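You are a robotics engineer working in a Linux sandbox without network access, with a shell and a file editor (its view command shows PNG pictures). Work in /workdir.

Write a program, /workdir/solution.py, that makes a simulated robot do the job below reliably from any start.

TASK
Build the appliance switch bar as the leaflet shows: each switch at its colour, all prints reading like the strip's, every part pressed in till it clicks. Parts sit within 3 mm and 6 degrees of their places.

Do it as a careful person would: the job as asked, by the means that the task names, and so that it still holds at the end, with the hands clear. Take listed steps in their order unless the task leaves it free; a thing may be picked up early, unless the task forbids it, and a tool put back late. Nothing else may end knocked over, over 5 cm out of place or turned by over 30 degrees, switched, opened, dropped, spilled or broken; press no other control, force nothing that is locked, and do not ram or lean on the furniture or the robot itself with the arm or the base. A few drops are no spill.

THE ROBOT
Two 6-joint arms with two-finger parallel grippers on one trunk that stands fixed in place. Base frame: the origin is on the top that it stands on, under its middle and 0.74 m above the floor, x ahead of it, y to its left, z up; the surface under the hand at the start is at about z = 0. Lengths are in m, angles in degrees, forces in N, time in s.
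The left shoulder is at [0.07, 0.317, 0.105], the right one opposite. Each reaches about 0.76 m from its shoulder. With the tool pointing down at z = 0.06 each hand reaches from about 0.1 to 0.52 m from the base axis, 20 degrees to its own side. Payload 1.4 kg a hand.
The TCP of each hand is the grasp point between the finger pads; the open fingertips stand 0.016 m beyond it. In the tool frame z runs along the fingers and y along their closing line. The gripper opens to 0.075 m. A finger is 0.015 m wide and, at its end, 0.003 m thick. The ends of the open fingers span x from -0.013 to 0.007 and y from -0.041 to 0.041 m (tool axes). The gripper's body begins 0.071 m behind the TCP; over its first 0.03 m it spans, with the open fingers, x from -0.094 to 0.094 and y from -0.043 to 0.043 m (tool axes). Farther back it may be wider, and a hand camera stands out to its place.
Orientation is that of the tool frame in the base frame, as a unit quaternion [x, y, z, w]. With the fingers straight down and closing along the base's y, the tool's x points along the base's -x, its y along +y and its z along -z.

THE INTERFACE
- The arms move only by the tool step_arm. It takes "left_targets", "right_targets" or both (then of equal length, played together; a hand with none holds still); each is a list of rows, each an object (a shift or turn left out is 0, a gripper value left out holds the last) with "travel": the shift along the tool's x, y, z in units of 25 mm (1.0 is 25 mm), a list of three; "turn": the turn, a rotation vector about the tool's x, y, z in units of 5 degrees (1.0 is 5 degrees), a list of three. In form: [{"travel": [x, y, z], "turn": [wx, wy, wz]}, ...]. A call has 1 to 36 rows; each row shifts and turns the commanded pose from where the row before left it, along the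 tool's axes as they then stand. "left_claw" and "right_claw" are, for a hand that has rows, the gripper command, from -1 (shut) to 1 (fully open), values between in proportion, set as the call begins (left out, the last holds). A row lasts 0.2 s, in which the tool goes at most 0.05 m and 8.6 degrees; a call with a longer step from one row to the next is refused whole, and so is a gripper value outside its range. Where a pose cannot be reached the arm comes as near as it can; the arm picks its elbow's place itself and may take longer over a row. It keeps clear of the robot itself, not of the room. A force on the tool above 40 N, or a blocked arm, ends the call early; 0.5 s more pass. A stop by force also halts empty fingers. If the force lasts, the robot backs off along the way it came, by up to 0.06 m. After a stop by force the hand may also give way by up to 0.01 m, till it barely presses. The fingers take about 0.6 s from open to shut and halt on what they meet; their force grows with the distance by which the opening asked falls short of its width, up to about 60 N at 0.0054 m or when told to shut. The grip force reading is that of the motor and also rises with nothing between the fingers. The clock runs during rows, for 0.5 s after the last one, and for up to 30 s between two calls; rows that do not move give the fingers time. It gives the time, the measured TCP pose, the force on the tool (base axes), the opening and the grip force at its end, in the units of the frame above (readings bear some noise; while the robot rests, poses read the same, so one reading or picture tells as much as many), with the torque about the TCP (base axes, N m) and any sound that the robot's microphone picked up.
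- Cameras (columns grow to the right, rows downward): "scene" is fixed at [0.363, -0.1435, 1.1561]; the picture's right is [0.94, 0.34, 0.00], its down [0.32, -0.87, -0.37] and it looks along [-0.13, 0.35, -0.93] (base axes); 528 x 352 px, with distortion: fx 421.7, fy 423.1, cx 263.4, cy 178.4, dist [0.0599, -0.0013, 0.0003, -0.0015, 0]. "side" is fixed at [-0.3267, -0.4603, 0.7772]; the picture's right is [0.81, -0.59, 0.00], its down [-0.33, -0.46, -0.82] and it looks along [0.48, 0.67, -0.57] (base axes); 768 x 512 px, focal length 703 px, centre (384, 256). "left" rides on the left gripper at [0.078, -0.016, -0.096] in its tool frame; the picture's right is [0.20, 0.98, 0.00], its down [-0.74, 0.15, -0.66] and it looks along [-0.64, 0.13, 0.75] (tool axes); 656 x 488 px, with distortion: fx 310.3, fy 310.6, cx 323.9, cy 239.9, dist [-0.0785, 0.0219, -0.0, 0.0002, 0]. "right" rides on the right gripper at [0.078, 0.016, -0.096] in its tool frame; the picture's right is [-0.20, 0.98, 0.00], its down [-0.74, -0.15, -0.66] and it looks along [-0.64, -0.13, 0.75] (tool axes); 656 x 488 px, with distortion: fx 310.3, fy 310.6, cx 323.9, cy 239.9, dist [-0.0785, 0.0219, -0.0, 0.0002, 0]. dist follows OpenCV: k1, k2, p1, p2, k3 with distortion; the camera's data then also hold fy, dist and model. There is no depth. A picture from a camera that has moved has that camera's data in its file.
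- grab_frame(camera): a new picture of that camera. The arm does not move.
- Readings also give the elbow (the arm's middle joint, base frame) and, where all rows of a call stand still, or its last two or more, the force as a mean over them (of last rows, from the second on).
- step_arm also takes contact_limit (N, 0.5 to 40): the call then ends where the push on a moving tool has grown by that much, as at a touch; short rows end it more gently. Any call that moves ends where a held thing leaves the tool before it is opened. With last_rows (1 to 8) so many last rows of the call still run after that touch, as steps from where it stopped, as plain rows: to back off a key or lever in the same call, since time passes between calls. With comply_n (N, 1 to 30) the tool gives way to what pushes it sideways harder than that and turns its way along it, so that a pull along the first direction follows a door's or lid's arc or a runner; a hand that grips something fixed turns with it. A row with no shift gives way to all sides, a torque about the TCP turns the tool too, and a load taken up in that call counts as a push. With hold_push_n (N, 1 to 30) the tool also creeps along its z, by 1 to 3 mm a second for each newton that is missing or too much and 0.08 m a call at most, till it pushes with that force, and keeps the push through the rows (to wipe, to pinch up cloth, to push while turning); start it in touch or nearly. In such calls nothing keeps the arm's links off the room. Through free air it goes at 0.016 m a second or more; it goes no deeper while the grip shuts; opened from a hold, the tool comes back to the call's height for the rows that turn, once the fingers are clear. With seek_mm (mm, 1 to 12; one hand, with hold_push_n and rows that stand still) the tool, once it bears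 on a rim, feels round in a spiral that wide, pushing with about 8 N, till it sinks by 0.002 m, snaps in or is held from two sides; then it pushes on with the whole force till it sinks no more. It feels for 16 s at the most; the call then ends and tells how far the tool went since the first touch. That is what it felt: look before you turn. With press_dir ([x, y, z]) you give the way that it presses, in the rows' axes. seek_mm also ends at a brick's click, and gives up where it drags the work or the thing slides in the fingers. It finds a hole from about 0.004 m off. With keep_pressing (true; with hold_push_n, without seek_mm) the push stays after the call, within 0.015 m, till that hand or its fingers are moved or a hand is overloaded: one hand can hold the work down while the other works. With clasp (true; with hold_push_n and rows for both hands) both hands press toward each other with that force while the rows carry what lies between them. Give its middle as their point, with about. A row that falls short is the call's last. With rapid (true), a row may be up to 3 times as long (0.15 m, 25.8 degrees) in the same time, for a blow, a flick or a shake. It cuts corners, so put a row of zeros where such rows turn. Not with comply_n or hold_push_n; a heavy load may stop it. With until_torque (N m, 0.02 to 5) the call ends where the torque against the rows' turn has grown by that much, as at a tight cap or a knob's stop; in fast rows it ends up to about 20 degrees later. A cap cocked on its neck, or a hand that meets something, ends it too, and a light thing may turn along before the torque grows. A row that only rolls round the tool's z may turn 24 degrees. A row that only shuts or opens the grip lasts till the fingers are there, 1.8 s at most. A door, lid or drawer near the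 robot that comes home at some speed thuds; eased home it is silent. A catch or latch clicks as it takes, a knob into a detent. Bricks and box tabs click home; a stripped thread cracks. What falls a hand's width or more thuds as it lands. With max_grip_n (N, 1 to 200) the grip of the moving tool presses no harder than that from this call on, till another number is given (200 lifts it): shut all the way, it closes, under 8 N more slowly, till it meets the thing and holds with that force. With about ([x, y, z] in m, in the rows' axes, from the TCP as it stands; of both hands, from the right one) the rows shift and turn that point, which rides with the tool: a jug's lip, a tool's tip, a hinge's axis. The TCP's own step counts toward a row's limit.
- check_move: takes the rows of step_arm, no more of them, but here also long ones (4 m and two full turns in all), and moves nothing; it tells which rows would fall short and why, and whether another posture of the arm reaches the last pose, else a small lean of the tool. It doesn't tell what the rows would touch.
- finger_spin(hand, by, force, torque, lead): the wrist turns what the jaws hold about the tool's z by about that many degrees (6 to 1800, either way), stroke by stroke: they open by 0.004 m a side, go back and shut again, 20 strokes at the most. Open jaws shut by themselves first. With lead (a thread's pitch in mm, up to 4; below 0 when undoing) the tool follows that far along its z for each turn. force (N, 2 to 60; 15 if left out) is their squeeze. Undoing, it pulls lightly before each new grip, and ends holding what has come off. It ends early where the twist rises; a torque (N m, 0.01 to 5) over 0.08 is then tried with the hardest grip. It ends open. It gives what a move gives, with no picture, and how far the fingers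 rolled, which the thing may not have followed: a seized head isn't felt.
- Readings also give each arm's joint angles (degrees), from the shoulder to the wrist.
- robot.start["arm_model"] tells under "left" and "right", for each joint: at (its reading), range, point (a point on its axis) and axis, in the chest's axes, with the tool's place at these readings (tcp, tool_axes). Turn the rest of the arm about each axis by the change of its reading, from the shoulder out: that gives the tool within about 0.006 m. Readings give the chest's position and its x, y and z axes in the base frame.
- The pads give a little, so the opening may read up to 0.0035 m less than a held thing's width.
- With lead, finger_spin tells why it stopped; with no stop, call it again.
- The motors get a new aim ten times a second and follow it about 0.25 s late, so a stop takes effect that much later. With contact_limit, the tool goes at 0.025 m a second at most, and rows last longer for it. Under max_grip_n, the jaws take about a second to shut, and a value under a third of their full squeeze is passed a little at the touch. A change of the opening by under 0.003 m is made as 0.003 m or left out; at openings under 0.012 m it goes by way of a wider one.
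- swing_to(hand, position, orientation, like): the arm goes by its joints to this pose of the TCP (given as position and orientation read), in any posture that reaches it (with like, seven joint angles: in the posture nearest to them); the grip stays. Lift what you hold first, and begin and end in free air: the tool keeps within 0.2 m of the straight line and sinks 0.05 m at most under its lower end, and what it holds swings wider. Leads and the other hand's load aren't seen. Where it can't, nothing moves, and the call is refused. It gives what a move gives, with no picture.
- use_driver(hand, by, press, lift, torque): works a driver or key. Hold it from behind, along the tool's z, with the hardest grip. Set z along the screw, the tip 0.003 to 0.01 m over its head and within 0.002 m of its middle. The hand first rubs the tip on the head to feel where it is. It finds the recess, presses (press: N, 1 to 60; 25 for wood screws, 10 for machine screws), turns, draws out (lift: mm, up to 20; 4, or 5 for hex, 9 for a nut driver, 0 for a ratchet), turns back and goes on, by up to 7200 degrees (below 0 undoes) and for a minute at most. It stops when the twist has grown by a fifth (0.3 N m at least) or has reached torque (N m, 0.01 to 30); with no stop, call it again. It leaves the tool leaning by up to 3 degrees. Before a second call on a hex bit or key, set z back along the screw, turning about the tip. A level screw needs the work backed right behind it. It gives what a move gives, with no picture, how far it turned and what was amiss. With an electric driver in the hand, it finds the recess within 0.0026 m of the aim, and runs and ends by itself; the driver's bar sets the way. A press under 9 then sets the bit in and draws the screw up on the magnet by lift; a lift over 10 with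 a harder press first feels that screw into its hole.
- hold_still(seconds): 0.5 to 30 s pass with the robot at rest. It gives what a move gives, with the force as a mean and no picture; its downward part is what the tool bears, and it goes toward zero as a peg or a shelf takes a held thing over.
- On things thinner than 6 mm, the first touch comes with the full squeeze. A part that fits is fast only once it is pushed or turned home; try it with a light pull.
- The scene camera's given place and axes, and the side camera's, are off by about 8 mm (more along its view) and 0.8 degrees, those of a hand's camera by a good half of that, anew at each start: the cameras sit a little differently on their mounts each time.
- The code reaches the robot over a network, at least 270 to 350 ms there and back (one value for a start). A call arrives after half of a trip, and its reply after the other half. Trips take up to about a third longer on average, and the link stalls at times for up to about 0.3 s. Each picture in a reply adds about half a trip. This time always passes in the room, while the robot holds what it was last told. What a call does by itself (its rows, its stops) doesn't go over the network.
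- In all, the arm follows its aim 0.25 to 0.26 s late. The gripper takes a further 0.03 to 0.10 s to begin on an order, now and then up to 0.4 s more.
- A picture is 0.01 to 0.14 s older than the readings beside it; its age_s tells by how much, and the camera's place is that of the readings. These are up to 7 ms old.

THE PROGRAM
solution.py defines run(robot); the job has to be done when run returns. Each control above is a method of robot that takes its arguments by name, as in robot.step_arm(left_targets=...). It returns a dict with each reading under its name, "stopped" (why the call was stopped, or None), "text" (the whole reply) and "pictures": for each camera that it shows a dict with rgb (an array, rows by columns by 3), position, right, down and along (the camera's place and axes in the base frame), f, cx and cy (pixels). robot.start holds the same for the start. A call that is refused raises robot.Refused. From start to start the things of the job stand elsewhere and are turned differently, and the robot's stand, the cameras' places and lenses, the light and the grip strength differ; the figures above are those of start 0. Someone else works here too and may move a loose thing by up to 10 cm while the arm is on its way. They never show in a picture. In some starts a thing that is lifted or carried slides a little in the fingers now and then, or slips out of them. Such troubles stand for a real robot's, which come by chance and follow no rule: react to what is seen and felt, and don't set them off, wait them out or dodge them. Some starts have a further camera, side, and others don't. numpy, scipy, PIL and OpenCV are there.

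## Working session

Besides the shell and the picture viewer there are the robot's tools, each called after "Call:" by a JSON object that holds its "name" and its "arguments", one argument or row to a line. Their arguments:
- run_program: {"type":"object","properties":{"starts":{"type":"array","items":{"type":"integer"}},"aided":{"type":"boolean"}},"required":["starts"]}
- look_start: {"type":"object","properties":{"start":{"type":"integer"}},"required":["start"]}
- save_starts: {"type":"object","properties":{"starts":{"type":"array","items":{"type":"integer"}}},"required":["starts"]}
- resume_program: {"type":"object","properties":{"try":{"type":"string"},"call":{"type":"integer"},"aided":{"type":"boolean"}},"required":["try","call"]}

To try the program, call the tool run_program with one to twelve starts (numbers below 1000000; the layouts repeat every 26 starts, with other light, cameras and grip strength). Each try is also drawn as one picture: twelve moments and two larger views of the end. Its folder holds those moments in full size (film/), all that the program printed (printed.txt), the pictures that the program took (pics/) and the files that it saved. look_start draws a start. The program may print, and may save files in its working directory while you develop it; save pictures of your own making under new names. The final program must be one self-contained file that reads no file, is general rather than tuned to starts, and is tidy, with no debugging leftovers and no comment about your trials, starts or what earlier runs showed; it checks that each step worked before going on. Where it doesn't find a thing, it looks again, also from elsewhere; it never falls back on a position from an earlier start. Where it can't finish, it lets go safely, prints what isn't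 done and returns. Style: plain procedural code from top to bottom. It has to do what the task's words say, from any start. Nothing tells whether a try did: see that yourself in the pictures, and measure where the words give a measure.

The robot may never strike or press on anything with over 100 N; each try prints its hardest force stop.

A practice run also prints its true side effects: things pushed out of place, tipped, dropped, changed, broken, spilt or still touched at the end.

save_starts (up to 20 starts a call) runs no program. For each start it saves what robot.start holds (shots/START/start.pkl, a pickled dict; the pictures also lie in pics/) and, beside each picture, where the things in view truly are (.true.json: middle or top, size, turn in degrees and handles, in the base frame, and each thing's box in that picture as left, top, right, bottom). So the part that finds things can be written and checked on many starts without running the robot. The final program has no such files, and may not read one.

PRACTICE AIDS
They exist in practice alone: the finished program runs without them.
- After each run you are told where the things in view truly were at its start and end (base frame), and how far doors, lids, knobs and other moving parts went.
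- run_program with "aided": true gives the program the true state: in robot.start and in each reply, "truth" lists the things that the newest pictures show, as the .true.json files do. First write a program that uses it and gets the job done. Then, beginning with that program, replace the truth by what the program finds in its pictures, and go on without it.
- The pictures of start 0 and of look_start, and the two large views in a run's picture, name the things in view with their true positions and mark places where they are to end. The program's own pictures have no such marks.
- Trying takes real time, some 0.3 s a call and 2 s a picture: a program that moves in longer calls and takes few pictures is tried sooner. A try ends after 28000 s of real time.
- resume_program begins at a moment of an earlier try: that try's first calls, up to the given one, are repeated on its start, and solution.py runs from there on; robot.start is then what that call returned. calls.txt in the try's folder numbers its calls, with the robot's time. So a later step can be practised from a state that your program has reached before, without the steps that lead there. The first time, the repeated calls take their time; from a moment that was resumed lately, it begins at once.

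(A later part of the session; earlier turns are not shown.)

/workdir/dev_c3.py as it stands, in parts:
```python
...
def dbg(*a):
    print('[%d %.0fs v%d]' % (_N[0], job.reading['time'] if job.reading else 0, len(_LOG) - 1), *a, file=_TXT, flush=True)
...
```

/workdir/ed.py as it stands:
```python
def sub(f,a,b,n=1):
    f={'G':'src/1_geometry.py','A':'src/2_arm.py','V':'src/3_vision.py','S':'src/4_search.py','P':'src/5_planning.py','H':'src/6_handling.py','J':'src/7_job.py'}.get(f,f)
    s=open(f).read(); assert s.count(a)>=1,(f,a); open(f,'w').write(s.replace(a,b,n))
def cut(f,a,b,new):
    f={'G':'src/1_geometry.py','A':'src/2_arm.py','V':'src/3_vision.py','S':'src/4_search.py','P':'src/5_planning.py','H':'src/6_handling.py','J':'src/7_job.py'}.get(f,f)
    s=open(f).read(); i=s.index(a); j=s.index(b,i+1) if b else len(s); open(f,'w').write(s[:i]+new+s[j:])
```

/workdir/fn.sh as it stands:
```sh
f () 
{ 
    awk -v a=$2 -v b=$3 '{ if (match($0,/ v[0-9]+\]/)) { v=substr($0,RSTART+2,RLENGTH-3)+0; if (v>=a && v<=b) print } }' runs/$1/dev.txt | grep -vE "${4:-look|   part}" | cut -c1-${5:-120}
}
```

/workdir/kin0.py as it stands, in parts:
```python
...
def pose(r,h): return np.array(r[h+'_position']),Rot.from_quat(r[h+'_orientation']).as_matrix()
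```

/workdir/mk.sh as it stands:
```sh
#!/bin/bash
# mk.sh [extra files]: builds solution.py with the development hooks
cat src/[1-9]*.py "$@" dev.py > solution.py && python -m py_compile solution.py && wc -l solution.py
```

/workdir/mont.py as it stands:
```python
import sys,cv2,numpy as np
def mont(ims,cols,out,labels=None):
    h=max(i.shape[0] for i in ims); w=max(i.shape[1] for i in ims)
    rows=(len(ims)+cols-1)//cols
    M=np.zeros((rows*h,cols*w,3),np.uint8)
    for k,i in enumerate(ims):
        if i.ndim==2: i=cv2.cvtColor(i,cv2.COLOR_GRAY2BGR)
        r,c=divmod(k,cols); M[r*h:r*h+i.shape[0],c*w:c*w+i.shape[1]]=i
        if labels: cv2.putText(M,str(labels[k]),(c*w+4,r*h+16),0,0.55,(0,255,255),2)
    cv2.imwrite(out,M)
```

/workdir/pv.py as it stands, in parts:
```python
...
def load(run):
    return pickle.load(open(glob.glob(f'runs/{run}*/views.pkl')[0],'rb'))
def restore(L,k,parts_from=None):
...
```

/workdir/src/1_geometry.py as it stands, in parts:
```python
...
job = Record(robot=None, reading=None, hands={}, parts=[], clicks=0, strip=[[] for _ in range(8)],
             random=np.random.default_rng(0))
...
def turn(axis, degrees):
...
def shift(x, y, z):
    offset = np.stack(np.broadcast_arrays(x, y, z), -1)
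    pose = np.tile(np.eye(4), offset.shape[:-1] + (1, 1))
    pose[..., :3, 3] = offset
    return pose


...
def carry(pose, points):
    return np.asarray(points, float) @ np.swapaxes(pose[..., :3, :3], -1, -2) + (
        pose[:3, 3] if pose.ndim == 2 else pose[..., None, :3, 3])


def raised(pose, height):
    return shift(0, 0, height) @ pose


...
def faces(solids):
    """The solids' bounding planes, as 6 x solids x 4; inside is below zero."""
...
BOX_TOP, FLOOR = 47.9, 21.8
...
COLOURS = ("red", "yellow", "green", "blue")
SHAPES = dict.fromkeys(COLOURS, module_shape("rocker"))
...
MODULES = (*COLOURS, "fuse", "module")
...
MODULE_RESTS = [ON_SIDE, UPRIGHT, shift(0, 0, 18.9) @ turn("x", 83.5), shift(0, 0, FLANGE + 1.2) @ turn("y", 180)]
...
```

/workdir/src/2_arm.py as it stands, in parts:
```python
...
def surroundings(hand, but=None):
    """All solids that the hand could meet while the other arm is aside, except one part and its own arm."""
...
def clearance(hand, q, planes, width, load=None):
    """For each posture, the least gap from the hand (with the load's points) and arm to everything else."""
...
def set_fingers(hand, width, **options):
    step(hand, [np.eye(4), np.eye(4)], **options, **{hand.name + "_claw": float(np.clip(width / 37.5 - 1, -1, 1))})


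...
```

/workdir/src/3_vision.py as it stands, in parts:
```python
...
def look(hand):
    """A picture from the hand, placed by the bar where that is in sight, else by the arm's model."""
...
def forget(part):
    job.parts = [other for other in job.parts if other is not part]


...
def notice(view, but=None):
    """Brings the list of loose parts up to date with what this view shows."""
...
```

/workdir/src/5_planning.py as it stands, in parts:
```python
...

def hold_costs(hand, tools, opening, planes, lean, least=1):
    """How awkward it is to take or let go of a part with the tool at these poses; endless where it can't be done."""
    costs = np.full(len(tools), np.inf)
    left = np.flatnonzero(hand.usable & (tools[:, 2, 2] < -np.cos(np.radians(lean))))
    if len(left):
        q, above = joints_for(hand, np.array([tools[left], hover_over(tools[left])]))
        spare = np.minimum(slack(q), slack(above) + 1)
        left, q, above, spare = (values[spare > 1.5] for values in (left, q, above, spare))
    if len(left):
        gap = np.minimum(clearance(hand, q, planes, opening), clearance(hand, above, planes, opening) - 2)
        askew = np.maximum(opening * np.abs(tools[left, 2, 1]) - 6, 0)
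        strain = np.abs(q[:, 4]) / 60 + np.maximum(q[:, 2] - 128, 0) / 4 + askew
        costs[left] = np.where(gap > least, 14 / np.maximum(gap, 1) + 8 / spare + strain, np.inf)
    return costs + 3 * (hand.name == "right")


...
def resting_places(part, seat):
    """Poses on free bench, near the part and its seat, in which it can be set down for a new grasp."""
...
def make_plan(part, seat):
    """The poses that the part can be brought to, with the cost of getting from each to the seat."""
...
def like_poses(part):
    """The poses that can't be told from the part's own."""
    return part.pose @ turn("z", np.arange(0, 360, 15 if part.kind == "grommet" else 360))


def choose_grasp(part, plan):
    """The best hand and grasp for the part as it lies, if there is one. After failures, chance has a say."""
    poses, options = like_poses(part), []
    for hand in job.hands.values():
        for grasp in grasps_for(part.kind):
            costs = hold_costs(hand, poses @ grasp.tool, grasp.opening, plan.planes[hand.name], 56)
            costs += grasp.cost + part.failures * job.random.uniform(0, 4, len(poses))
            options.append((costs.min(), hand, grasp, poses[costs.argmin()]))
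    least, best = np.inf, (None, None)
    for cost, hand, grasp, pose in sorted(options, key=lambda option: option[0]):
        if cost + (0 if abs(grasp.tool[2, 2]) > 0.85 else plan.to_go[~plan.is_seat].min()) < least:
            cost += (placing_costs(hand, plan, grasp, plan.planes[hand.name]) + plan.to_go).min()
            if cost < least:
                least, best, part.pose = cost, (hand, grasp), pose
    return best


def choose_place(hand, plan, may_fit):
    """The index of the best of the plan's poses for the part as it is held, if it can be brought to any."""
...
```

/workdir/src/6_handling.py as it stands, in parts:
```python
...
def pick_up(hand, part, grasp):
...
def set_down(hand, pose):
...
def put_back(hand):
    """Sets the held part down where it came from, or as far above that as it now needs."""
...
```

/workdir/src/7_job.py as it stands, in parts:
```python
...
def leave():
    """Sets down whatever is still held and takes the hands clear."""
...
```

```bash
cd /workdir; . ./fn.sh; f 045_start95 44 54 "   part|  push|line" 170; f 045_start94 21 25 "   part|  push|line" 170;  f 045_start95 151 157 "   part|  push|line|TRUTH" 170
```

```text
[186 367s v44] look left at [-2.4  0.2 70.6] q [-40.   7. 109.  59.   9.  51.] placed bias [-0.   0.2  0.3 -0.1 -0.   0. ]
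[186 367s v44]   hold 0.91 0.91 n 376 w 53.2 [ 0.  0. -0. -0. -0.  0.]
[187 370s v44]    enter -1 reached 2.1 [0.6 0. ] [0.2, 0.3, 2.4]
[191 376s v44]   REPLY step_arm None | ['heard: snap'] ['heard', 'truth']
[192 381s v44]   FITTED grid 3 of 3
[194 386s v44] PICK blue at [-182.2    4.7   12. ] left cost 12 from [ 1.   0.2 -0. ] x [-0.2  1.   0. ]
[198 392s v45] look left at [-191.1   10.1   71.4] q [ -1.  -0. 117.  66.  11.  67.] placed bias [-0.1  0.1 -0.   0.  -0.1  0.1]
[198 392s v45]   refit True 0.89 blue [-0.4 -0.3 -0.4 -0.4  0.1  0.3]
[198 392s v45]   RECONSIDERED 0.89 -> 0.96 [ 1.  -0.   0.1] [-1.   0.   0.1] [ 0.5  0.3 -0.6]
[198 392s v45] PICK blue at [-181.5    5.4   11. ] left cost 12 from [-1.  -0.2  0. ] x [ 0.2 -1.   0. ]
[201 397s v46] look left at [-191.5   10.9   70.6] q [ -0.  -0. 117.  66.  12.  68.] placed bias [ 0.4  0.4  0.  -0.1 -0.1 -0.1]
[201 397s v46]   refit True 0.87 blue [-0.8 -1.1  0.1  0.4 -0.3 -0.7]
[202 403s v46]   arrive [-1.2 -1.6 -1.4] dq [ 0.4  0.   0.4 -0.1  0.1  0.3] q [ -1.   3. 125.  55.  12.  67.] gap [5.5] [-1.7, 0.2, 0.1]
[204 406s v46]   grip [-0.4 -0.4 -0.8] w 34.7 of 34.8 52.8
[206 409s v47] look left at [-188.4   10.3   43.3] q [ -1.   1. 122.  60.  12.  67.] placed bias [-0.3  0.1 -0.1  0.1  0.1  0.2]
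[206 409s v47]   hold 0.85 0.88 n 157 w 34.7 [-0.5  1.1 -0.4 -0.3 -0.1  0.5]
[206 409s v47] PLACE blue [-340.     0.    12.3] [-1.  -0.   0.1] False 999
[209 414s v48] look left at [-344.    -9.5   69.9] q [ 36.   2. 115.  57.   7.  17.] doubt [1.  1.  1.  0.4 0.4 0.3] bias [ 0.  0. -0. -0.  0.  0.]
[209 414s v48]   hold 0.68 0.74 n 158 w 34.7 [ 0.1 -0.  -0.1  0.1  0.1 -0.3]
[210 420s v48]   down [ 0.2 -1.4 23. ] [-0.8, -0.4, 17.4]
[210 420s v48] TROUBLE the part did not get to its place
[212 425s v48] PLACE blue [-340.     0.    12.3] [-1.  -0.   0.1] False 999
[215 429s v49] look left at [-345.   -10.8   70.4] q [ 36.   2. 115.  56.   7.  17.] doubt [1.  1.  1.  0.4 0.4 0.3] bias [ 0. -0.  0. -0.  0.  0.]
[215 429s v49]   hold 0.70 0.75 n 157 w 34.7 [ 0.  -0.   0.   0.1  0.  -0.2]
[215 429s v49] TROUBLE the place is taken
[217 435s v49] PLACE blue [-340.    60.    12.3] [-1.  -0.   0.1] False 999
[220 440s v50] look left at [-346.6   50.2   71.4] q [ 30.  14. 101.  61.   9.  30.] doubt [1.  1.  1.1 0.4 0.4 0.3] bias [ 0.  0.  0.  0.  0. -0.]
[220 440s v50]   hold 0.65 0.71 n 156 w 34.7 [ 0.  -0.   0.   0.1  0.  -0.1]
[221 446s v50]   down [0.7 1.3 0.2] [-1.0, -1.3, -0.1]
[223 451s v50] PICK green at [-199.6 -116.7   12. ] left cost 1 from [ 0.7 -0.   0.7] x [ 0.7  0.  -0.7]
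[227 458s v51] look left at [-226.7 -113.9   67.1] q [ 50.   6. 130.  80.  17. -25.] placed bias [-0.2 -0.3 -0.   0.2  0.1 -0.1]
[227 458s v51]   refit True 0.86 green [-0.1 -0.2 -0.2 -0.5 -0.7 -0.3]
[228 462s v51]   arrive [ 0.6 -0.  -0.1] dq [-0.1  0.4 -0.1  0.1  0.  -0.3] q [ 48.  11. 137.  69.  19. -27.] gap [7.2] [-0.6, -1.4, 0.1]
[229 464s v51]   grip [ 0.9  0.  -0.2] w 36.7 of 38 52.9
[231 467s v52] look left at [-214.4 -112.9   41.9] q [ 47.   7. 135.  73.  19. -27.] placed bias [-0.1 -0.2 -0.3  0.   0.1  0.1]
[231 467s v52]   hold 0.84 0.84 n 138 w 36.7 [-0.4  0.1  0.2 -0.3 -0.  -0.1]
[231 467s v52] PLACE green [-240.     0.    22.2] [0. 0. 1.] False 235.77144195020193
[234 474s v53] look left at [-266.1  -19.6   76.7] q [ 42. -10. 130.  65.  46.  94.] placed bias [ 0.3 -0.3  0.3 -0.1 -0.1  0.2]
[234 474s v53]   hold 0.66 0.75 n 138 w 36.7 [ 0.1 -0.  -0.1  0.2 -0.2  0. ]
[235 479s v53]   down [-0.9  0.9  0.3] [-0.4, 1.3, 1.9]
[237 484s v53] PICK green at [-240.7    0.6   22.1] left cost 0 from [-0. -0.  1.] x [-1.  0. -0.]
[240 492s v54] look left at [-240.2    3.2   82. ] q [  20.   -8.  122.   70.   -1. -108.] placed bias [ 0.6 -0.1 -1.  -0.   0.1  0.1]
[240 492s v54]   refit True 0.75 green [ 0.8  0.3 -1.2 -0.4 -0.9  0.7]
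[241 497s v54]   arrive [-0.7  0.4  0. ] dq [ 0.   0.5 -0.5  0.4 -0.1 -0.2] q [  20.   -6.  130.   59.   -2. -109.] gap [23.7] [0.7, 0.3, -0.3]
[242 498s v54]   grip [-0.6  0.5  0. ] w 36.7 of 38 52.8
[74 131s v21] look left at [59.4 -4.1 87.8] q [-11.  -6. 118.  62.  -2. -12.] placed bias [-0.1 -0.   0.1  0.  -0.1 -0.1]
[78 138s v22] look left at [59.6  0.4 54.7] q [-11.  -4. 124.  53.  -2. -12.] placed bias [ 0.2 -0.5 -0.2  0.   0.   0. ]
[79 141s v22]    enter -1 reached 0.8 [0.4 0.4] [0.6, 0.4, 2.8]
[83 147s v22]   REPLY step_arm None | ['heard: snap'] ['heard', 'truth']
[84 151s v22]   FITTED grommet 1 of 1
[86 157s v22] PICK grommet at [  79.7 -139.5    5.8] left cost 0.0 from [-0.1 -0.   1. ] x [-1.   0.  -0.1]
[88 158s v22]   REFUSED [-30. -34. 142.  69.  -6. -46.] goal [-30. -35. 141.  71.  -6. -46.]
[88 158s v22] TROUBLE no clear way for the arm
[90 163s v22] PICK grommet at [  79.7 -139.5    5.8] left cost 0.0 from [-0.3 -0.   1. ] x [-1.   0.  -0.3]
[91 163s v22]   REFUSED [-31. -35. 143.  74.  16.  88.] goal [-30. -36. 141.  78.  16.  89.]
[91 163s v22] TROUBLE no clear way for the arm
[92 166s v22] PICK grommet at [  79.7 -139.5    5.8] left cost 0.0 from [-0.1 -0.   1. ] x [-1.   0.  -0.1]
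[93 166s v22]   REFUSED [-43. -35. 142.  71.   7.  61.] goal [-43. -35. 141.  73.   7.  61.]
[93 166s v22] TROUBLE no clear way for the arm
[94 168s v22] PICK grommet at [  79.7 -139.5    5.8] left cost 3.0 from [-0.3 -0.   1. ] x [-1.   0.  -0.3]
[96 170s v22]   REFUSED [ -39.  -33.  147.   71.  -16. -101.] goal [ -42.  -34.  140.   80.  -16. -103.]
[96 170s v22] TROUBLE no clear way for the arm
[97 172s v22] SHOVE grommet [  79.7 -139.5    5.8] left [42.8 23.8  0. ]
[101 178s v23] look left at [  69.  -143.8   68.1] q [-30. -15. 134.  77.  -6. -33.] placed bias [ 0.1  0.   0.3 -0.  -0.   0.1]
[101 178s v23]   refit True 0.72 grommet [ 0.   0.2 -0.2  0.1 -0.   0. ]
[107 193s v24] look left at [ 106.8 -121.6   67.1] q [-36.  -5. 126.  75.  -5. -39.] placed bias [ 0.5 -0.   0.2  0.  -0.2  0.1]
[107 193s v24]   refit True 0.72 grommet [-8.1  0.1 -0.1 -0.1 -0.1  0. ]
[107 193s v24] PICK grommet at [ 118.4 -127.1    5.4] left cost 0.0 from [-0.3 -0.   1. ] x [-1.   0.  -0.3]
[111 201s v25] look left at [ 126.  -131.5   70.6] q [ -50.  -24.  135.   77.  -15. -112.] placed bias [ 0.   0.2  0.2  0.1 -0.1  0.1]
[111 201s v25]   refit True 0.85 grommet [-0.1  0.3  0.4 -0.1  0.2  0. ]
[112 206s v25]   arrive [-0.6 -1.8 -1.8] dq [-0.   0.6  0.1  0.1  0.3 -0.2] q [ -48.  -22.  145.   65.  -15. -109.] gap [6.3] [-0.6, -0.8, -0.7]
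[115 210s v25]   grip [-0.1  0.4 -0.2] w 24.0 of 25.5 39.3
[810 1730s v151] look left at [  96.  -139.   103.8] q [-71.  10.  97.  69.   5.  21.] placed bias [ 0.1 -0.9 -0.6 -0.1  0.2 -0. ]
[810 1730s v151] PICK plate at [ 104.4 -123.4   -1.2] left cost 21.0 from [-0. -0.  1.] x [-1.  0. -0.]
[813 1764s v152] look left at [ 161.1 -138.8   61.8] q [-78.  30.  80.  72.  -0.  30.] placed bias [-0.3 -0.2 -0.2  0.1  0.1  0.1]
[813 1764s v152]   refit True 1.00 plate [ 0.3 -0.6 -0.4  0.5 -0.1  0.1]
[814 1768s v152]   arrive [-0.4  1.   0.1] dq [ 0.2 -0.1  0.1 -0.1  0.2  0.1] q [-78.  32.  87.  63.  -0.  29.] gap [1.3] [0.3, -0.6, -0.5]
[815 1770s v152]   grip [-0.4  1.1 -0. ] w 57.0 of 58.0 52.9
[817 1773s v153] look left at [ 163.1 -139.3   31.3] q [-78.  32.  85.  66.  -0.  29.] placed bias [-0.1  0.2  0.  -0.1  0.1 -0. ]
[817 1773s v153]   hold 0.84 0.86 n 177 w 57.0 [-0.3 -0.1  0.4  0.3  0.1  0.1]
[817 1773s v153] PLACE plate [ 0.   0.  56.7] [0. 0. 1.] True 0
[819 1773s v153]   REPLY step_arm stopped in row 6 (left hand): the held thing left the tool; the commanded pose is now the measured one | ['stopped in row 6 (left hand):
[819 1777s v153] TROUBLE the arm was stopped: stopped in row 6 (left hand): the held thing left the tool; the commanded pose is now the measured one
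[824 1784s v154] look left at [ 149.9 -124.9  118.4] q [-75.  28.  71.  83.   0.  29.] placed bias [ 0.2  0.2 -0.4  0.1  0.2 -0.1]
[824 1784s v154] NOGRASP plate [ 107.3 -123.8   -2.5] 0
[824 1784s v154] NOGRASP plate [ 107.3 -123.8   -2.5] 1
[824 1784s v154] NOGRASP plate [ 107.3 -123.8   -2.5] 2
[824 1784s v154] NOGRASP plate [ 107.3 -123.8   -2.5] 3
[824 1784s v154] NOGRASP plate [ 107.3 -123.8   -2.5] 4
[824 1784s v154] NOGRASP plate [ 107.3 -123.8   -2.5] 5
[824 1784s v154] NOGRASP plate [ 107.3 -123.8   -2.5] 6
[827 1810s v155] look left at [ 120.1 -131.2  180.4] q [-72.  13.  76.  82.   3.  20.] placed bias [-0.   0.5 -0.8 -0.1  0.2 -0.1]
[827 1810s v155] PICK plate at [ 105.7 -123.5   -0.9] left cost 12.0 from [-0. -0.  1.] x [-1.  0. -0.]
[831 1846s v156] look left at [ 109.8 -148.5   62.1] q [-77.  20.  95.  69.   1.  30.] placed bias [-0.4 -0.3 -0.2  0.1 -0.1  0.1]
[831 1846s v156]   refit True 0.97 plate [ 1.  -0.3 -0.3  2.1 -0.1 -0.1]
[832 1851s v156]   arrive [-0.8 -0.6 -0.4] dq [ 0.   0.1 -0.1  0.2  0.2 -0. ] q [-78.  22. 103.  57.  -1.  29.] gap [0.6] [-0.9, 0.5, -0.7]
[833 1852s v156]   grip [-0.5  0.1 -0.4] w 8.4 of 9.6 53.1
[835 1854s v157] look left at [ 111.3 -150.5   32.4] q [-78.  21. 101.  61.  -1.  29.] placed bias [-0.5 -0.2 -0.4  0.1  0.   0.1]
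[835 1854s v157]   hold 0.82 0.82 n 160 w 8.4 [-0.2  0.4  0.3  0.2  0.2  0.2]
[835 1854s v157] PLACE plate [ 100. -140.    0.] [0. 0. 1.] False 0
```

```bash
cd /workdir; export OMP_NUM_THREADS=1; python - <<'E'
from ed import *
sub('P','''    """The poses that can't be told from the part's own."""
    return part.pose @ turn(''','''    """The poses that can't be told from the part's own, out of the bench if it seems sunk into that."""
    sunk = max(0, -carry(part.pose, SHAPES[part.kind].points)[:, 2].min())
    return raised(part.pose, sunk) @ turn(''')
E
cat > c4.py <<'E'

_fill0, _ways0 = fill, ways_to_set_down
def fill(seats):
    global ways_to_set_down
    if seats[0][0] in COLOURS:
        n = 0
        for part in [p for p in job.parts if p.kind in MODULES]:
            if n == 3: break
            ways_to_set_down = lambda part: [MODULE_RESTS[3] @ turn('z', a) for a in (0, 180)]
            poses = np.concatenate(resting_places(part, part.pose))
            ways_to_set_down = _ways0
            plan = Record(poses=poses, is_seat=np.zeros(len(poses), bool), lean=12, to_go=np.zeros(len(poses)),
                          planes={name: faces(surroundings(hand, part)) for name, hand in job.hands.items()})
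            try:
                hand, grasp = choose_grasp(part, plan)
                if hand is None or hand.name != 'left': continue
                pick_up(hand, part, grasp)
                if hand.held is None: continue
                k = choose_place(hand, plan, False)
                if k is None: put_back(hand); continue
                set_down(hand, poses[k]); forget(part); set_fingers(hand, 75); notice(look(hand)); n += 1
                dbg('DROP', part.kind, 'face down', poses[k][:3, 3])
            except Trouble as t:
                dbg('hook trouble', t); leave()
    _fill0(seats)
E
./mk.sh c4.py
```

```text
2050 solution.py
```

Call:
{"name": "run_program", "arguments": {
  "starts": [101,102,103,104],
  "aided": true
}}

```text
start 101: the program ran to its end; ended at 1377 s after 680 calls; force stops 0; side effects: none; picture: runs/046_start101/film.png
truly, at the start (base frame, m): cable grommet middle [0.13, 0.156, 0.008], turned 106.0 degrees; cable grommet middle [0.208, 0.163, 0.008], turned -177.0 degrees; grid frame middle [0.42, 0.465, 0.017], turned -90.0 degrees; red oven switch module middle [0.2, 0.039, 0.012], turned 72.0 degrees; blue fridge switch module middle [0.156, 0.263, 0.012], turned 30.0 degrees; green washer switch module middle [0.198, 0.353, 0.012], turned -84.0 degrees; yellow hood switch module middle [0.358, 0.693, 0.012], turned -165.0 degrees; fuse module middle [0.311, 0.548, 0.012], turned -12.0 degrees; fuse module middle [0.211, 0.453, 0.012], turned -83.0 degrees; fuse module middle [0.286, 0.071, 0.012], turned -97.0 degrees; fuse module middle [0.139, 0.576, 0.012], turned -169.0 degrees; clip-on face plate middle [0.421, 0.156, 0.017], turned -90.0 degrees; red tap valve middle [0.415,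 -0.25, 0.035], turned -90.0 degrees; cross handle middle [0.33, -0.265, 0.007], turned -100.0 degrees; blue tap valve middle [0.415, -0.18, 0.035], turned -90.0 degrees; spout bush middle [0.33, -0.175, 0.011], turned -90.0 degrees
truly, at the end (base frame, m): cable grommet middle [0.285, 0.37, 0.024], turned 129.0 degrees; cable grommet middle [0.285, 0.25, 0.024], turned -177.0 degrees; grid frame middle [0.285, 0.31, 0.053], turned -90.0 degrees; red oven switch module middle [0.285, 0.401, 0.053], turned -90.0 degrees; blue fridge switch module middle [0.285, 0.349, 0.053], turned -90.0 degrees; green washer switch module middle [0.285, 0.297, 0.053], turned -90.0 degrees; yellow hood switch module middle [0.285, 0.245, 0.053], turned -90.0 degrees; fuse module middle [0.285, 0.323, 0.052], turned -90.0 degrees; fuse module middle [0.285, 0.375, 0.052], turned -90.0 degrees; fuse module middle [0.285, 0.219, 0.052], turned -90.0 degrees; fuse module middle [0.285, 0.271, 0.052], turned -91.0 degrees; clip-on face plate middle [0.285, 0.31, 0.062], turned -90.0 degrees; pillar base ring middle [0.245, -0.275, 0.004], turned -90.0 degrees; cross handle middle [0.33, -0.265, 0.007], turned -100.0 degrees; blue index button middle [0.245, -0.2, 0.008], turned -90.0 degrees; spout bush middle [0.33, -0.175, 0.011], turned -90.0 degrees

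start 102: the program ran to its end; ended at 1765 s after 854 calls; force stops 2, the hardest at 44 N; side effects: none; picture: runs/046_start102/film.png
truly, at the start (base frame, m): cable grommet middle [0.298, 0.06, 0.008], turned -101.0 degrees; cable grommet middle [0.186, 0.153, 0.008], turned -163.0 degrees; grid frame middle [0.42, 0.465, 0.017], turned -90.0 degrees; red oven switch module middle [0.146, 0.052, 0.012], turned 70.0 degrees; blue fridge switch module middle [0.149, 0.295, 0.012], turned 1.0 degrees; green washer switch module middle [0.362, 0.427, 0.012], turned -165.0 degrees; yellow hood switch module middle [0.295, 0.541, 0.012], turned -76.0 degrees; fuse module middle [0.057, 0.494, 0.012], turned -155.0 degrees; fuse module middle [0.133, 0.407, 0.012], turned -166.0 degrees; fuse module middle [0.126, -0.081, 0.012], turned 10.0 degrees; fuse module middle [0.315, 0.648, 0.012], turned 19.0 degrees; clip-on face plate middle [0.42, 0.155, 0.017], turned -90.0 degrees; red tap valve middle [0.415, -0.25, 0.035], turned -90.0 degrees; cross handle middle [0.33, -0.265, 0.007], turned -100.0 degrees; blue tap valve middle [0.415, -0.18, 0.035], turned -90.0 degrees; spout bush middle [0.33, -0.175, 0.011], turned -90.0 degrees
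truly, at the end (base frame, m): cable grommet middle [0.285, 0.25, 0.024], turned -56.0 degrees; cable grommet middle [0.285, 0.37, 0.024], turned 175.0 degrees; grid frame middle [0.285, 0.31, 0.053], turned -90.0 degrees; red oven switch module middle [0.285, 0.401, 0.053], turned -90.0 degrees; blue fridge switch module middle [0.285, 0.349, 0.053], turned -90.0 degrees; green washer switch module middle [0.285, 0.297, 0.053], turned -90.0 degrees; yellow hood switch module middle [0.285, 0.245, 0.053], turned -90.0 degrees; fuse module middle [0.285, 0.375, 0.052], turned -90.0 degrees; fuse module middle [0.285, 0.323, 0.052], turned -90.0 degrees; fuse module middle [0.285, 0.219, 0.052], turned -90.0 degrees; fuse module middle [0.285, 0.271, 0.052], turned -90.0 degrees; clip-on face plate middle [0.285, 0.31, 0.062], turned -90.0 degrees; pillar base ring middle [0.245, -0.275, 0.004], turned -90.0 degrees; cross handle middle [0.33, -0.265, 0.007], turned -100.0 degrees; blue index button middle [0.245, -0.2, 0.008], turned -90.0 degrees; spout bush middle [0.33, -0.175, 0.011], turned -90.0 degrees

start 103: the program ran to its end; ended at 1224 s after 596 calls; force stops 0; side effects: none; picture: runs/046_start103/film.png
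truly, at the start (base frame, m): cable grommet middle [0.089, 0.043, 0.008], turned 158.0 degrees; cable grommet middle [0.236, 0.063, 0.008], turned 12.0 degrees; grid frame middle [0.42, 0.465, 0.017], turned -90.0 degrees; red oven switch module middle [0.31, -0.063, 0.012], turned -121.0 degrees; blue fridge switch module middle [0.208, 0.424, 0.012], turned -170.0 degrees; green washer switch module middle [0.251, 0.642, 0.012], turned 155.0 degrees; yellow hood switch module middle [0.371, 0.766, 0.012], turned 147.0 degrees; fuse module middle [0.428, 0.65, 0.012], turned -129.0 degrees; fuse module middle [0.239, 0.739, 0.012], turned 49.0 degrees; fuse module middle [0.305, 0.016, 0.012], turned -86.0 degrees; fuse module middle [0.314, 0.62, 0.012], turned 7.0 degrees; clip-on face plate middle [0.42, 0.155, 0.017], turned -90.0 degrees; red tap valve middle [0.415, -0.25, 0.035], turned -90.0 degrees; cross handle middle [0.33, -0.265, 0.007], turned -100.0 degrees; blue tap valve middle [0.415, -0.18, 0.035], turned -90.0 degrees; spout bush middle [0.33, -0.175, 0.011], turned -90.0 degrees
truly, at the end (base frame, m): cable grommet middle [0.285, 0.37, 0.024], turned -80.0 degrees; cable grommet middle [0.285, 0.25, 0.024], turned 74.0 degrees; grid frame middle [0.285, 0.31, 0.053], turned -90.0 degrees; red oven switch module middle [0.285, 0.401, 0.053], turned -90.0 degrees; blue fridge switch module middle [0.285, 0.349, 0.053], turned -90.0 degrees; green washer switch module middle [0.285, 0.297, 0.053], turned -90.0 degrees; yellow hood switch module middle [0.285, 0.245, 0.053], turned -90.0 degrees; fuse module middle [0.285, 0.375, 0.052], turned -90.0 degrees; fuse module middle [0.285, 0.271, 0.052], turned -90.0 degrees; fuse module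 middle [0.285, 0.219, 0.052], turned -90.0 degrees; fuse module middle [0.285, 0.323, 0.052], turned -90.0 degrees; clip-on face plate middle [0.285, 0.31, 0.062], turned -90.0 degrees; pillar base ring middle [0.245, -0.275, 0.004], turned -90.0 degrees; cross handle middle [0.33, -0.265, 0.007], turned -100.0 degrees; blue index button middle [0.245, -0.2, 0.008], turned -90.0 degrees; spout bush middle [0.33, -0.175, 0.011], turned -90.0 degrees

start 104: the program ran to its end; ended at 1279 s after 615 calls; force stops 0; side effects: none; picture: runs/046_start104/film.png
truly, at the start (base frame, m): cable grommet middle [0.185, 0.033, 0.008], turned 79.0 degrees; cable grommet middle [0.432, -0.024, 0.008], turned 90.0 degrees; grid frame middle [0.42, 0.465, 0.017], turned -90.0 degrees; red oven switch module middle [0.191, 0.104, 0.012], turned -147.0 degrees; blue fridge switch module middle [0.323, 0.581, 0.012], turned 138.0 degrees; green washer switch module middle [0.203, 0.317, 0.012], turned 142.0 degrees; yellow hood switch module middle [0.181, 0.491, 0.012], turned 23.0 degrees; fuse module middle [0.257, 0.553, 0.012], turned -120.0 degrees; fuse module middle [0.4, 0.696, 0.012], turned 71.0 degrees; fuse module middle [0.306, -0.003, 0.012], turned 74.0 degrees; fuse module middle [0.442, 0.626, 0.012], turned -115.0 degrees; clip-on face plate middle [0.42, 0.155, 0.017], turned -90.0 degrees; red tap valve middle [0.415, -0.25, 0.035], turned -90.0 degrees; cross handle middle [0.33, -0.265, 0.007], turned -100.0 degrees; blue tap valve middle [0.415, -0.18, 0.035], turned -90.0 degrees; spout bush middle [0.33, -0.175, 0.011], turned -90.0 degrees
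truly, at the end (base frame, m): cable grommet middle [0.285, 0.25, 0.024], turned 136.0 degrees; cable grommet middle [0.285, 0.37, 0.024], turned 135.0 degrees; grid frame middle [0.285, 0.31, 0.053], turned -90.0 degrees; red oven switch module middle [0.285, 0.401, 0.053], turned -90.0 degrees; blue fridge switch module middle [0.285, 0.349, 0.053], turned -90.0 degrees; green washer switch module middle [0.285, 0.297, 0.053], turned -90.0 degrees; yellow hood switch module middle [0.285, 0.245, 0.053], turned -90.0 degrees; fuse module middle [0.285, 0.323, 0.052], turned -90.0 degrees; fuse module middle [0.285, 0.375, 0.052], turned -90.0 degrees; fuse module middle [0.285, 0.219, 0.052], turned -90.0 degrees; fuse module middle [0.285, 0.271, 0.052], turned -90.0 degrees; clip-on face plate middle [0.285, 0.31, 0.062], turned -90.0 degrees; pillar base ring middle [0.245, -0.275, 0.004], turned -90.0 degrees; cross handle middle [0.33, -0.265, 0.007], turned -100.0 degrees; blue index button middle [0.245, -0.2, 0.008], turned -90.0 degrees; spout bush middle [0.33, -0.175, 0.011], turned -90.0 degrees
```

```bash
cd /workdir; . ./fn.sh; python sm.py 046; grep -E "DROP|hook" runs/046*/dev.txt; grep -n -B8 -A3 "force" runs/046_start102/dev.txt | grep -v "   part" | cut -c1-220 | head -60
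```

```text
046_start101 .b GRO .!has left fingers@17 .!fingers did not get ro@21 .!arm fell short@22 .GRO .GRI .!no clear way for arm@33 .!no clear way for arm@37 shove@37 ...BLU .recons ....b GRE ....RED ....YEL ...FUS ..b FUS ..b FUS ...FUS? press@133 .PLA  real time 761 cpu 107 mem 267 
046_start102 .GRO .recons .!slip@25 fallen .!has left fingers@31 fallen? fallen nograsp@50 shove@50 lost@52 fallen .!arm was stopped: stopp@73 !in recovery arm was st@73 fallen .GRO .GRI ...GRE ..RED nograsp@120 ....YEL .shovex2@134 ...BLU .FUS ...FUS ...b FUS ..FUS .seek@192 PLA  real time 929 cpu 139 mem 275 
046_start103 .GRO .GRO .GRI ...BLU ...GRE ...YEL ......RED ..FUS .!fingers did not get ro@82 ..FUS .!fingers did not get ro@90 ..FUS .!fingers did not get ro@100 shove@100 lost@102 ...FUS .PLA  real time 674 cpu 74 mem 256 
046_start104 .GRO .GRO .GRI 
   DROP-mod ...GRE ..BLU .!no clear way for arm@56 ...RED .!no clear way for arm@66 ...YEL ..FUS ....FUS .topple ....FUS ....FUS .PLA  real time 701 cpu 83 mem 266 
runs/046_start104/dev.txt:[153 290s v37] DROP module face down [-240.   -40.    11.5]
131-[256 513s v71] PICK grommet at [ 30.5 -10.2  28.2] left cost 0.0 from [-0.1 -0.   1. ] x [-1.   0.  -0.1]
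132-[263 535s v72] look left at [ 25.8 -11.1  91.6] q [-11. -17. 125.  65.   8.  82.] placed bias [-0.5 -0.1  0.4  0.1 -0.   0.2]
133-[263 535s v72]   refit True 0.74 grommet [ 0.   0.  -0.2 -0.2  0.3  0. ]
134-[264 540s v72]   arrive [-1.  -0.2 -1.2] dq [0.3 0.4 0.  0.  0.  0.3] q [-12. -14. 133.  55.   8.  81.] gap [3.9] [0.9, -0.5, 0.2]
135-[267 548s v72]   grip [-0.  -2.4 -1. ] w 27.4 of 25.5 34.2
136-[269 551s v73] look left at [ 30.8 -12.4  46.4] q [-12. -14. 133.  56.   8.  81.] placed bias [-0.6 -0.6 -0.6  0.3  0.1  0.1]
137-[269 551s v73]   hold 0.49 0.73 n 77 w 27.4 [-1.6  0.9  1.9  0.1  1.5 -0.1]
138-[269 551s v73] PLACE grommet [-240.  -100.     6.4] [0. 0. 1.] False 0
139:[271 551s v73]   REPLY step_arm stopped in row 5 (left hand): the force on the tool passed its limit at 44 N (the readings are from after the stop); the commanded pose is now the measured one | ['stops so far: 1, the
140:[271 554s v73] TROUBLE the arm was stopped: stopped in row 5 (left hand): the force on the tool passed its limit at 44 N (the readings are from after the stop); the commanded pose is now the measured one
141-[272 554s v73]   REPLY step_arm None | ['stops so far: 1, the hardest at 44 N'] ['stops so far', 'truth']
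142-[273 556s v73]   REPLY swing_to None | ['stops so far: 1, the hardest at 44 N'] ['stops so far', 'truth']
143:[274 558s v73]   REPLY step_arm stopped in row 11 (left hand): the force on the tool passed its limit at 40 N (the readings are from after the stop); the commanded pose is now the measured one | ['stops so far: 2, th
144:[274 561s v73] TROUBLE in recovery the arm was stopped: stopped in row 11 (left hand): the force on the tool passed its limit at 40 N (the readings are from after the stop); the commanded pose is now the measured one
145-[275 561s v73]   REPLY step_arm None | ['stops so far: 2, the hardest at 44 N'] ['stops so far', 'truth']
146-[276 562s v73]   REPLY swing_to None | ['stops so far: 2, the hardest at 44 N'] ['stops so far', 'truth']
147-[277 563s v73]   REPLY step_arm None | ['stops so far: 2, the hardest at 44 N'] ['stops so far', 'truth']
```

```bash
cd /workdir; . ./fn.sh; f 046_start102 22 82 "look|   part|  push|line|REPLY" 200; python pv.py 046_start102 72 73
```

```text
[78 157s v22]    enter -1 reached 1.0 [-0.4  0.3] [-1.1, 0.2, 3.4]
[83 168s v22]   FITTED grommet 1 of 1
[85 173s v22] PICK grommet at [157.8 -97.5   9.6] left cost 4.0 from [-0.6 -0.  -0.8] x [ 0.8  0.  -0.6]
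[89 181s v23]   refit True 0.65 grommet [ 1.1 -0.9  0.4  0.   0.4  0. ]
[89 181s v23]   RECONSIDERED 0.65 -> 0.78 [ 0.  0. -1.] [0. 0. 1.] [-0.  -0.  -3.3]
[89 181s v23] PICK grommet at [157.  -98.6   6. ] left cost 0.0 from [-0.1 -0.   1. ] x [-1.   0.  -0.1]
[92 186s v24]   refit True 0.79 grommet [ 0.2 -0.  -0.  -0.1  0.1  0. ]
[93 191s v24]   arrive [-1.3 -0.7 -0.8] dq [-0.1  0.2  0.1  0.2 -0.1  0. ] q [-53. -13. 138.  43.  -1.  -5.] gap [7.6] [0.3, -1.7, 0.1]
[95 194s v24]   grip [ 1.3 -0.   0.1] w 24.3 of 25.5 38.3
[97 197s v25]   hold 0.86 0.88 n 76 w 24.7 [ 0.1  0.1 -0.2  0.1  0.  -0. ]
[97 197s v25] PLACE grommet [-60.    0.   21.8] [0. 0. 1.] True 0
[99 202s v25] TROUBLE the arm was stopped: stopped in row 17 (left hand): the held thing left the tool; the commanded pose is now the measured one
[110 218s v28]   FALLEN grommet (array([40.8,  7.5, 32. ]), array([-0.8,  0. ,  0.6]), np.float64(0.7391304347826086))
[110 218s v28] PICK grommet at [40.8  7.5 32. ] left cost 1.0 from [-0.4 -0.   0.9] x [-0.9  0.  -0.4]
[114 226s v29]   refit True 0.67 grommet [-0.1  0.1 -0.5 -0.5 -0.1  0.3]
[115 231s v29]   arrive [ 0.1  0.1 -0.6] dq [-0.   0.4 -0.2  0.2 -0.   0.1] q [ 19.  11. 120.  66.  18. -62.] gap [1.8] [2.3, 1.6, -0.1]
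[116 237s v29]   grip [-0.1  3.4 -2. ] w 28.1 of 25.5 35.5
[118 239s v30]   hold 0.25 0.76 n 67 w 28.1 [-2.3  1.4  1.1  0.5  3.2 -0.2]
[118 239s v30] PLACE grommet [260.    0.    6.4] [0. 0. 1.] False 0
[121 247s v31] TROUBLE the part has left the fingers
[135 268s v35]   FALLEN grommet False
[181 354s v50]   FALLEN grommet (array([38.2, 12.9, 34.9]), array([-1., -0., -0.]), np.float64(0.896551724137931))
[181 354s v50] NOGRASP grommet [38.2 12.9 34.9] 0
[181 354s v50] SHOVE grommet [38.2 12.9 34.9] left [-8.3 48.3  0. ]
[185 376s v51]   refit True 0.78 grommet [-0.2 -0.2 -0.   0.9  0.1  0. ]
[190 390s v52]   refit False 0.78 grommet [ 0.  0.  0. -0. -0.  0.]
[256 513s v71]   FALLEN grommet (array([ 30.5, -10.2,  28.2]), array([0., 0., 1.]), np.float64(0.8043478260869565))
[256 513s v71] PICK grommet at [ 30.5 -10.2  28.2] left cost 0.0 from [-0.1 -0.   1. ] x [-1.   0.  -0.1]
[263 535s v72]   refit True 0.74 grommet [ 0.   0.  -0.2 -0.2  0.3  0. ]
[264 540s v72]   arrive [-1.  -0.2 -1.2] dq [0.3 0.4 0.  0.  0.  0.3] q [-12. -14. 133.  55.   8.  81.] gap [3.9] [0.9, -0.5, 0.2]
[267 548s v72]   grip [-0.  -2.4 -1. ] w 27.4 of 25.5 34.2
[269 551s v73]   hold 0.49 0.73 n 77 w 27.4 [-1.6  0.9  1.9  0.1  1.5 -0.1]
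[269 551s v73] PLACE grommet [-240.  -100.     6.4] [0. 0. 1.] False 0
[271 554s v73] TROUBLE the arm was stopped: stopped in row 5 (left hand): the force on the tool passed its limit at 44 N (the readings are from after the stop); the commanded pose is now the measured 
[274 561s v73] TROUBLE in recovery the arm was stopped: stopped in row 11 (left hand): the force on the tool passed its limit at 40 N (the readings are from after the stop); the commanded pose is now 
```

View /workdir/v/a.png

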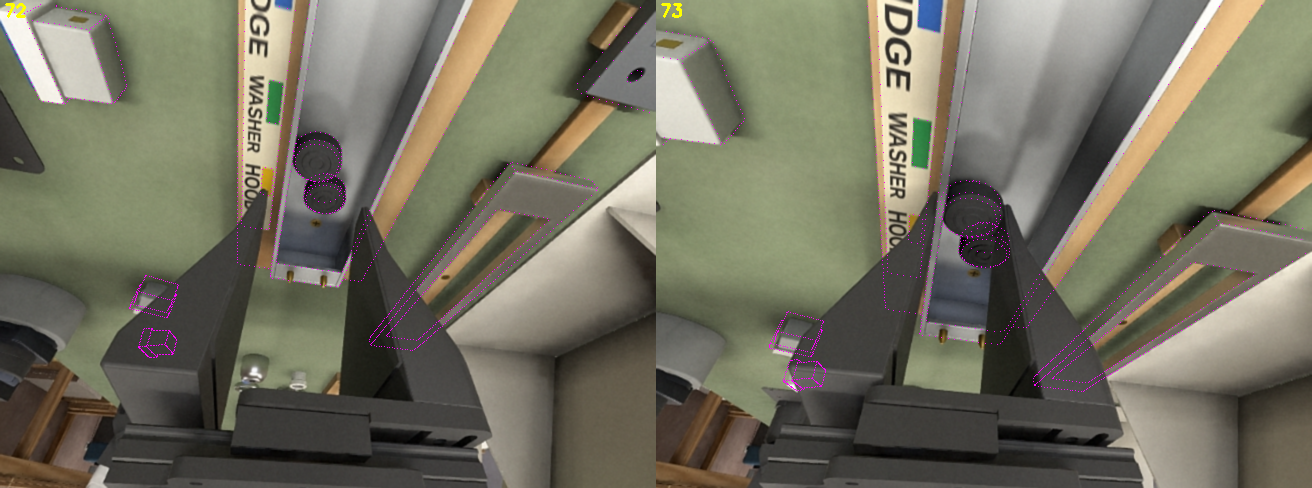

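```bash
cd /workdir; export OMP_NUM_THREADS=1; python - <<'E'
from ed import *
sub('P','''def hold_costs(hand, tools, opening, planes, lean, least=1):''','''def hold_costs(hand, tools, opening, planes, lean, least=1, shut_to=None):''')
sub('P','''        askew =''','''        if shut_to:
            gap[clearance(hand, q, planes, shut_to) < -0.3] = -np.inf
        askew =''')
sub('P','''plan.planes[hand.name], 56)
            costs += grasp.cost''','''plan.planes[hand.name], 56, 1, grasp.width)
            costs += grasp.cost''')
E
cat > q3.py <<'E'
from pv import *
import time
L=load('046_start102')
for k in (28,50,71):
    v=restore(pickle.loads(pickle.dumps(L[k+1:k+2])),0)
    for h in job.hands.values(): h.held=None
    part=[p for p in job.parts if p.kind=='grommet' and not p.fitted][0]
    t=time.time(); plan=make_plan(part,shift(-60,0,FLOOR)); hand,g=choose_grasp(part,plan)
    print(k,part.pose[:3,3],part.pose[2,:3],hand and (hand.name,g.cost,(part.pose@g.tool)[:3,:3].T),time.time()-t)
E
python q3.py; . ./fn.sh; f 046_start102 73 84 "look|   part|  push|line|REPLY" 200 | tail -n +5
```

```text
28 [40.8   7.51 31.98] [-0.75  0.2   0.63] None 0.5139000415802002
50 [38.2  12.94 34.86] [-1. -0. -0.] None 2.0811166763305664
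71 [ 30.52 -10.24  28.17] [ 0. -0.  1.] ('left', np.float64(0.0), array([[ 0.  , -0.96, -0.28],
       [-1.  , -0.  , -0.  ],
       [ 0.  ,  0.28, -0.96]])) 0.287874698638916
```

```bash
cd /workdir; rm -rf src_047; cp -r src src_047; ./mk.sh
```

```text
2027 solution.py
```

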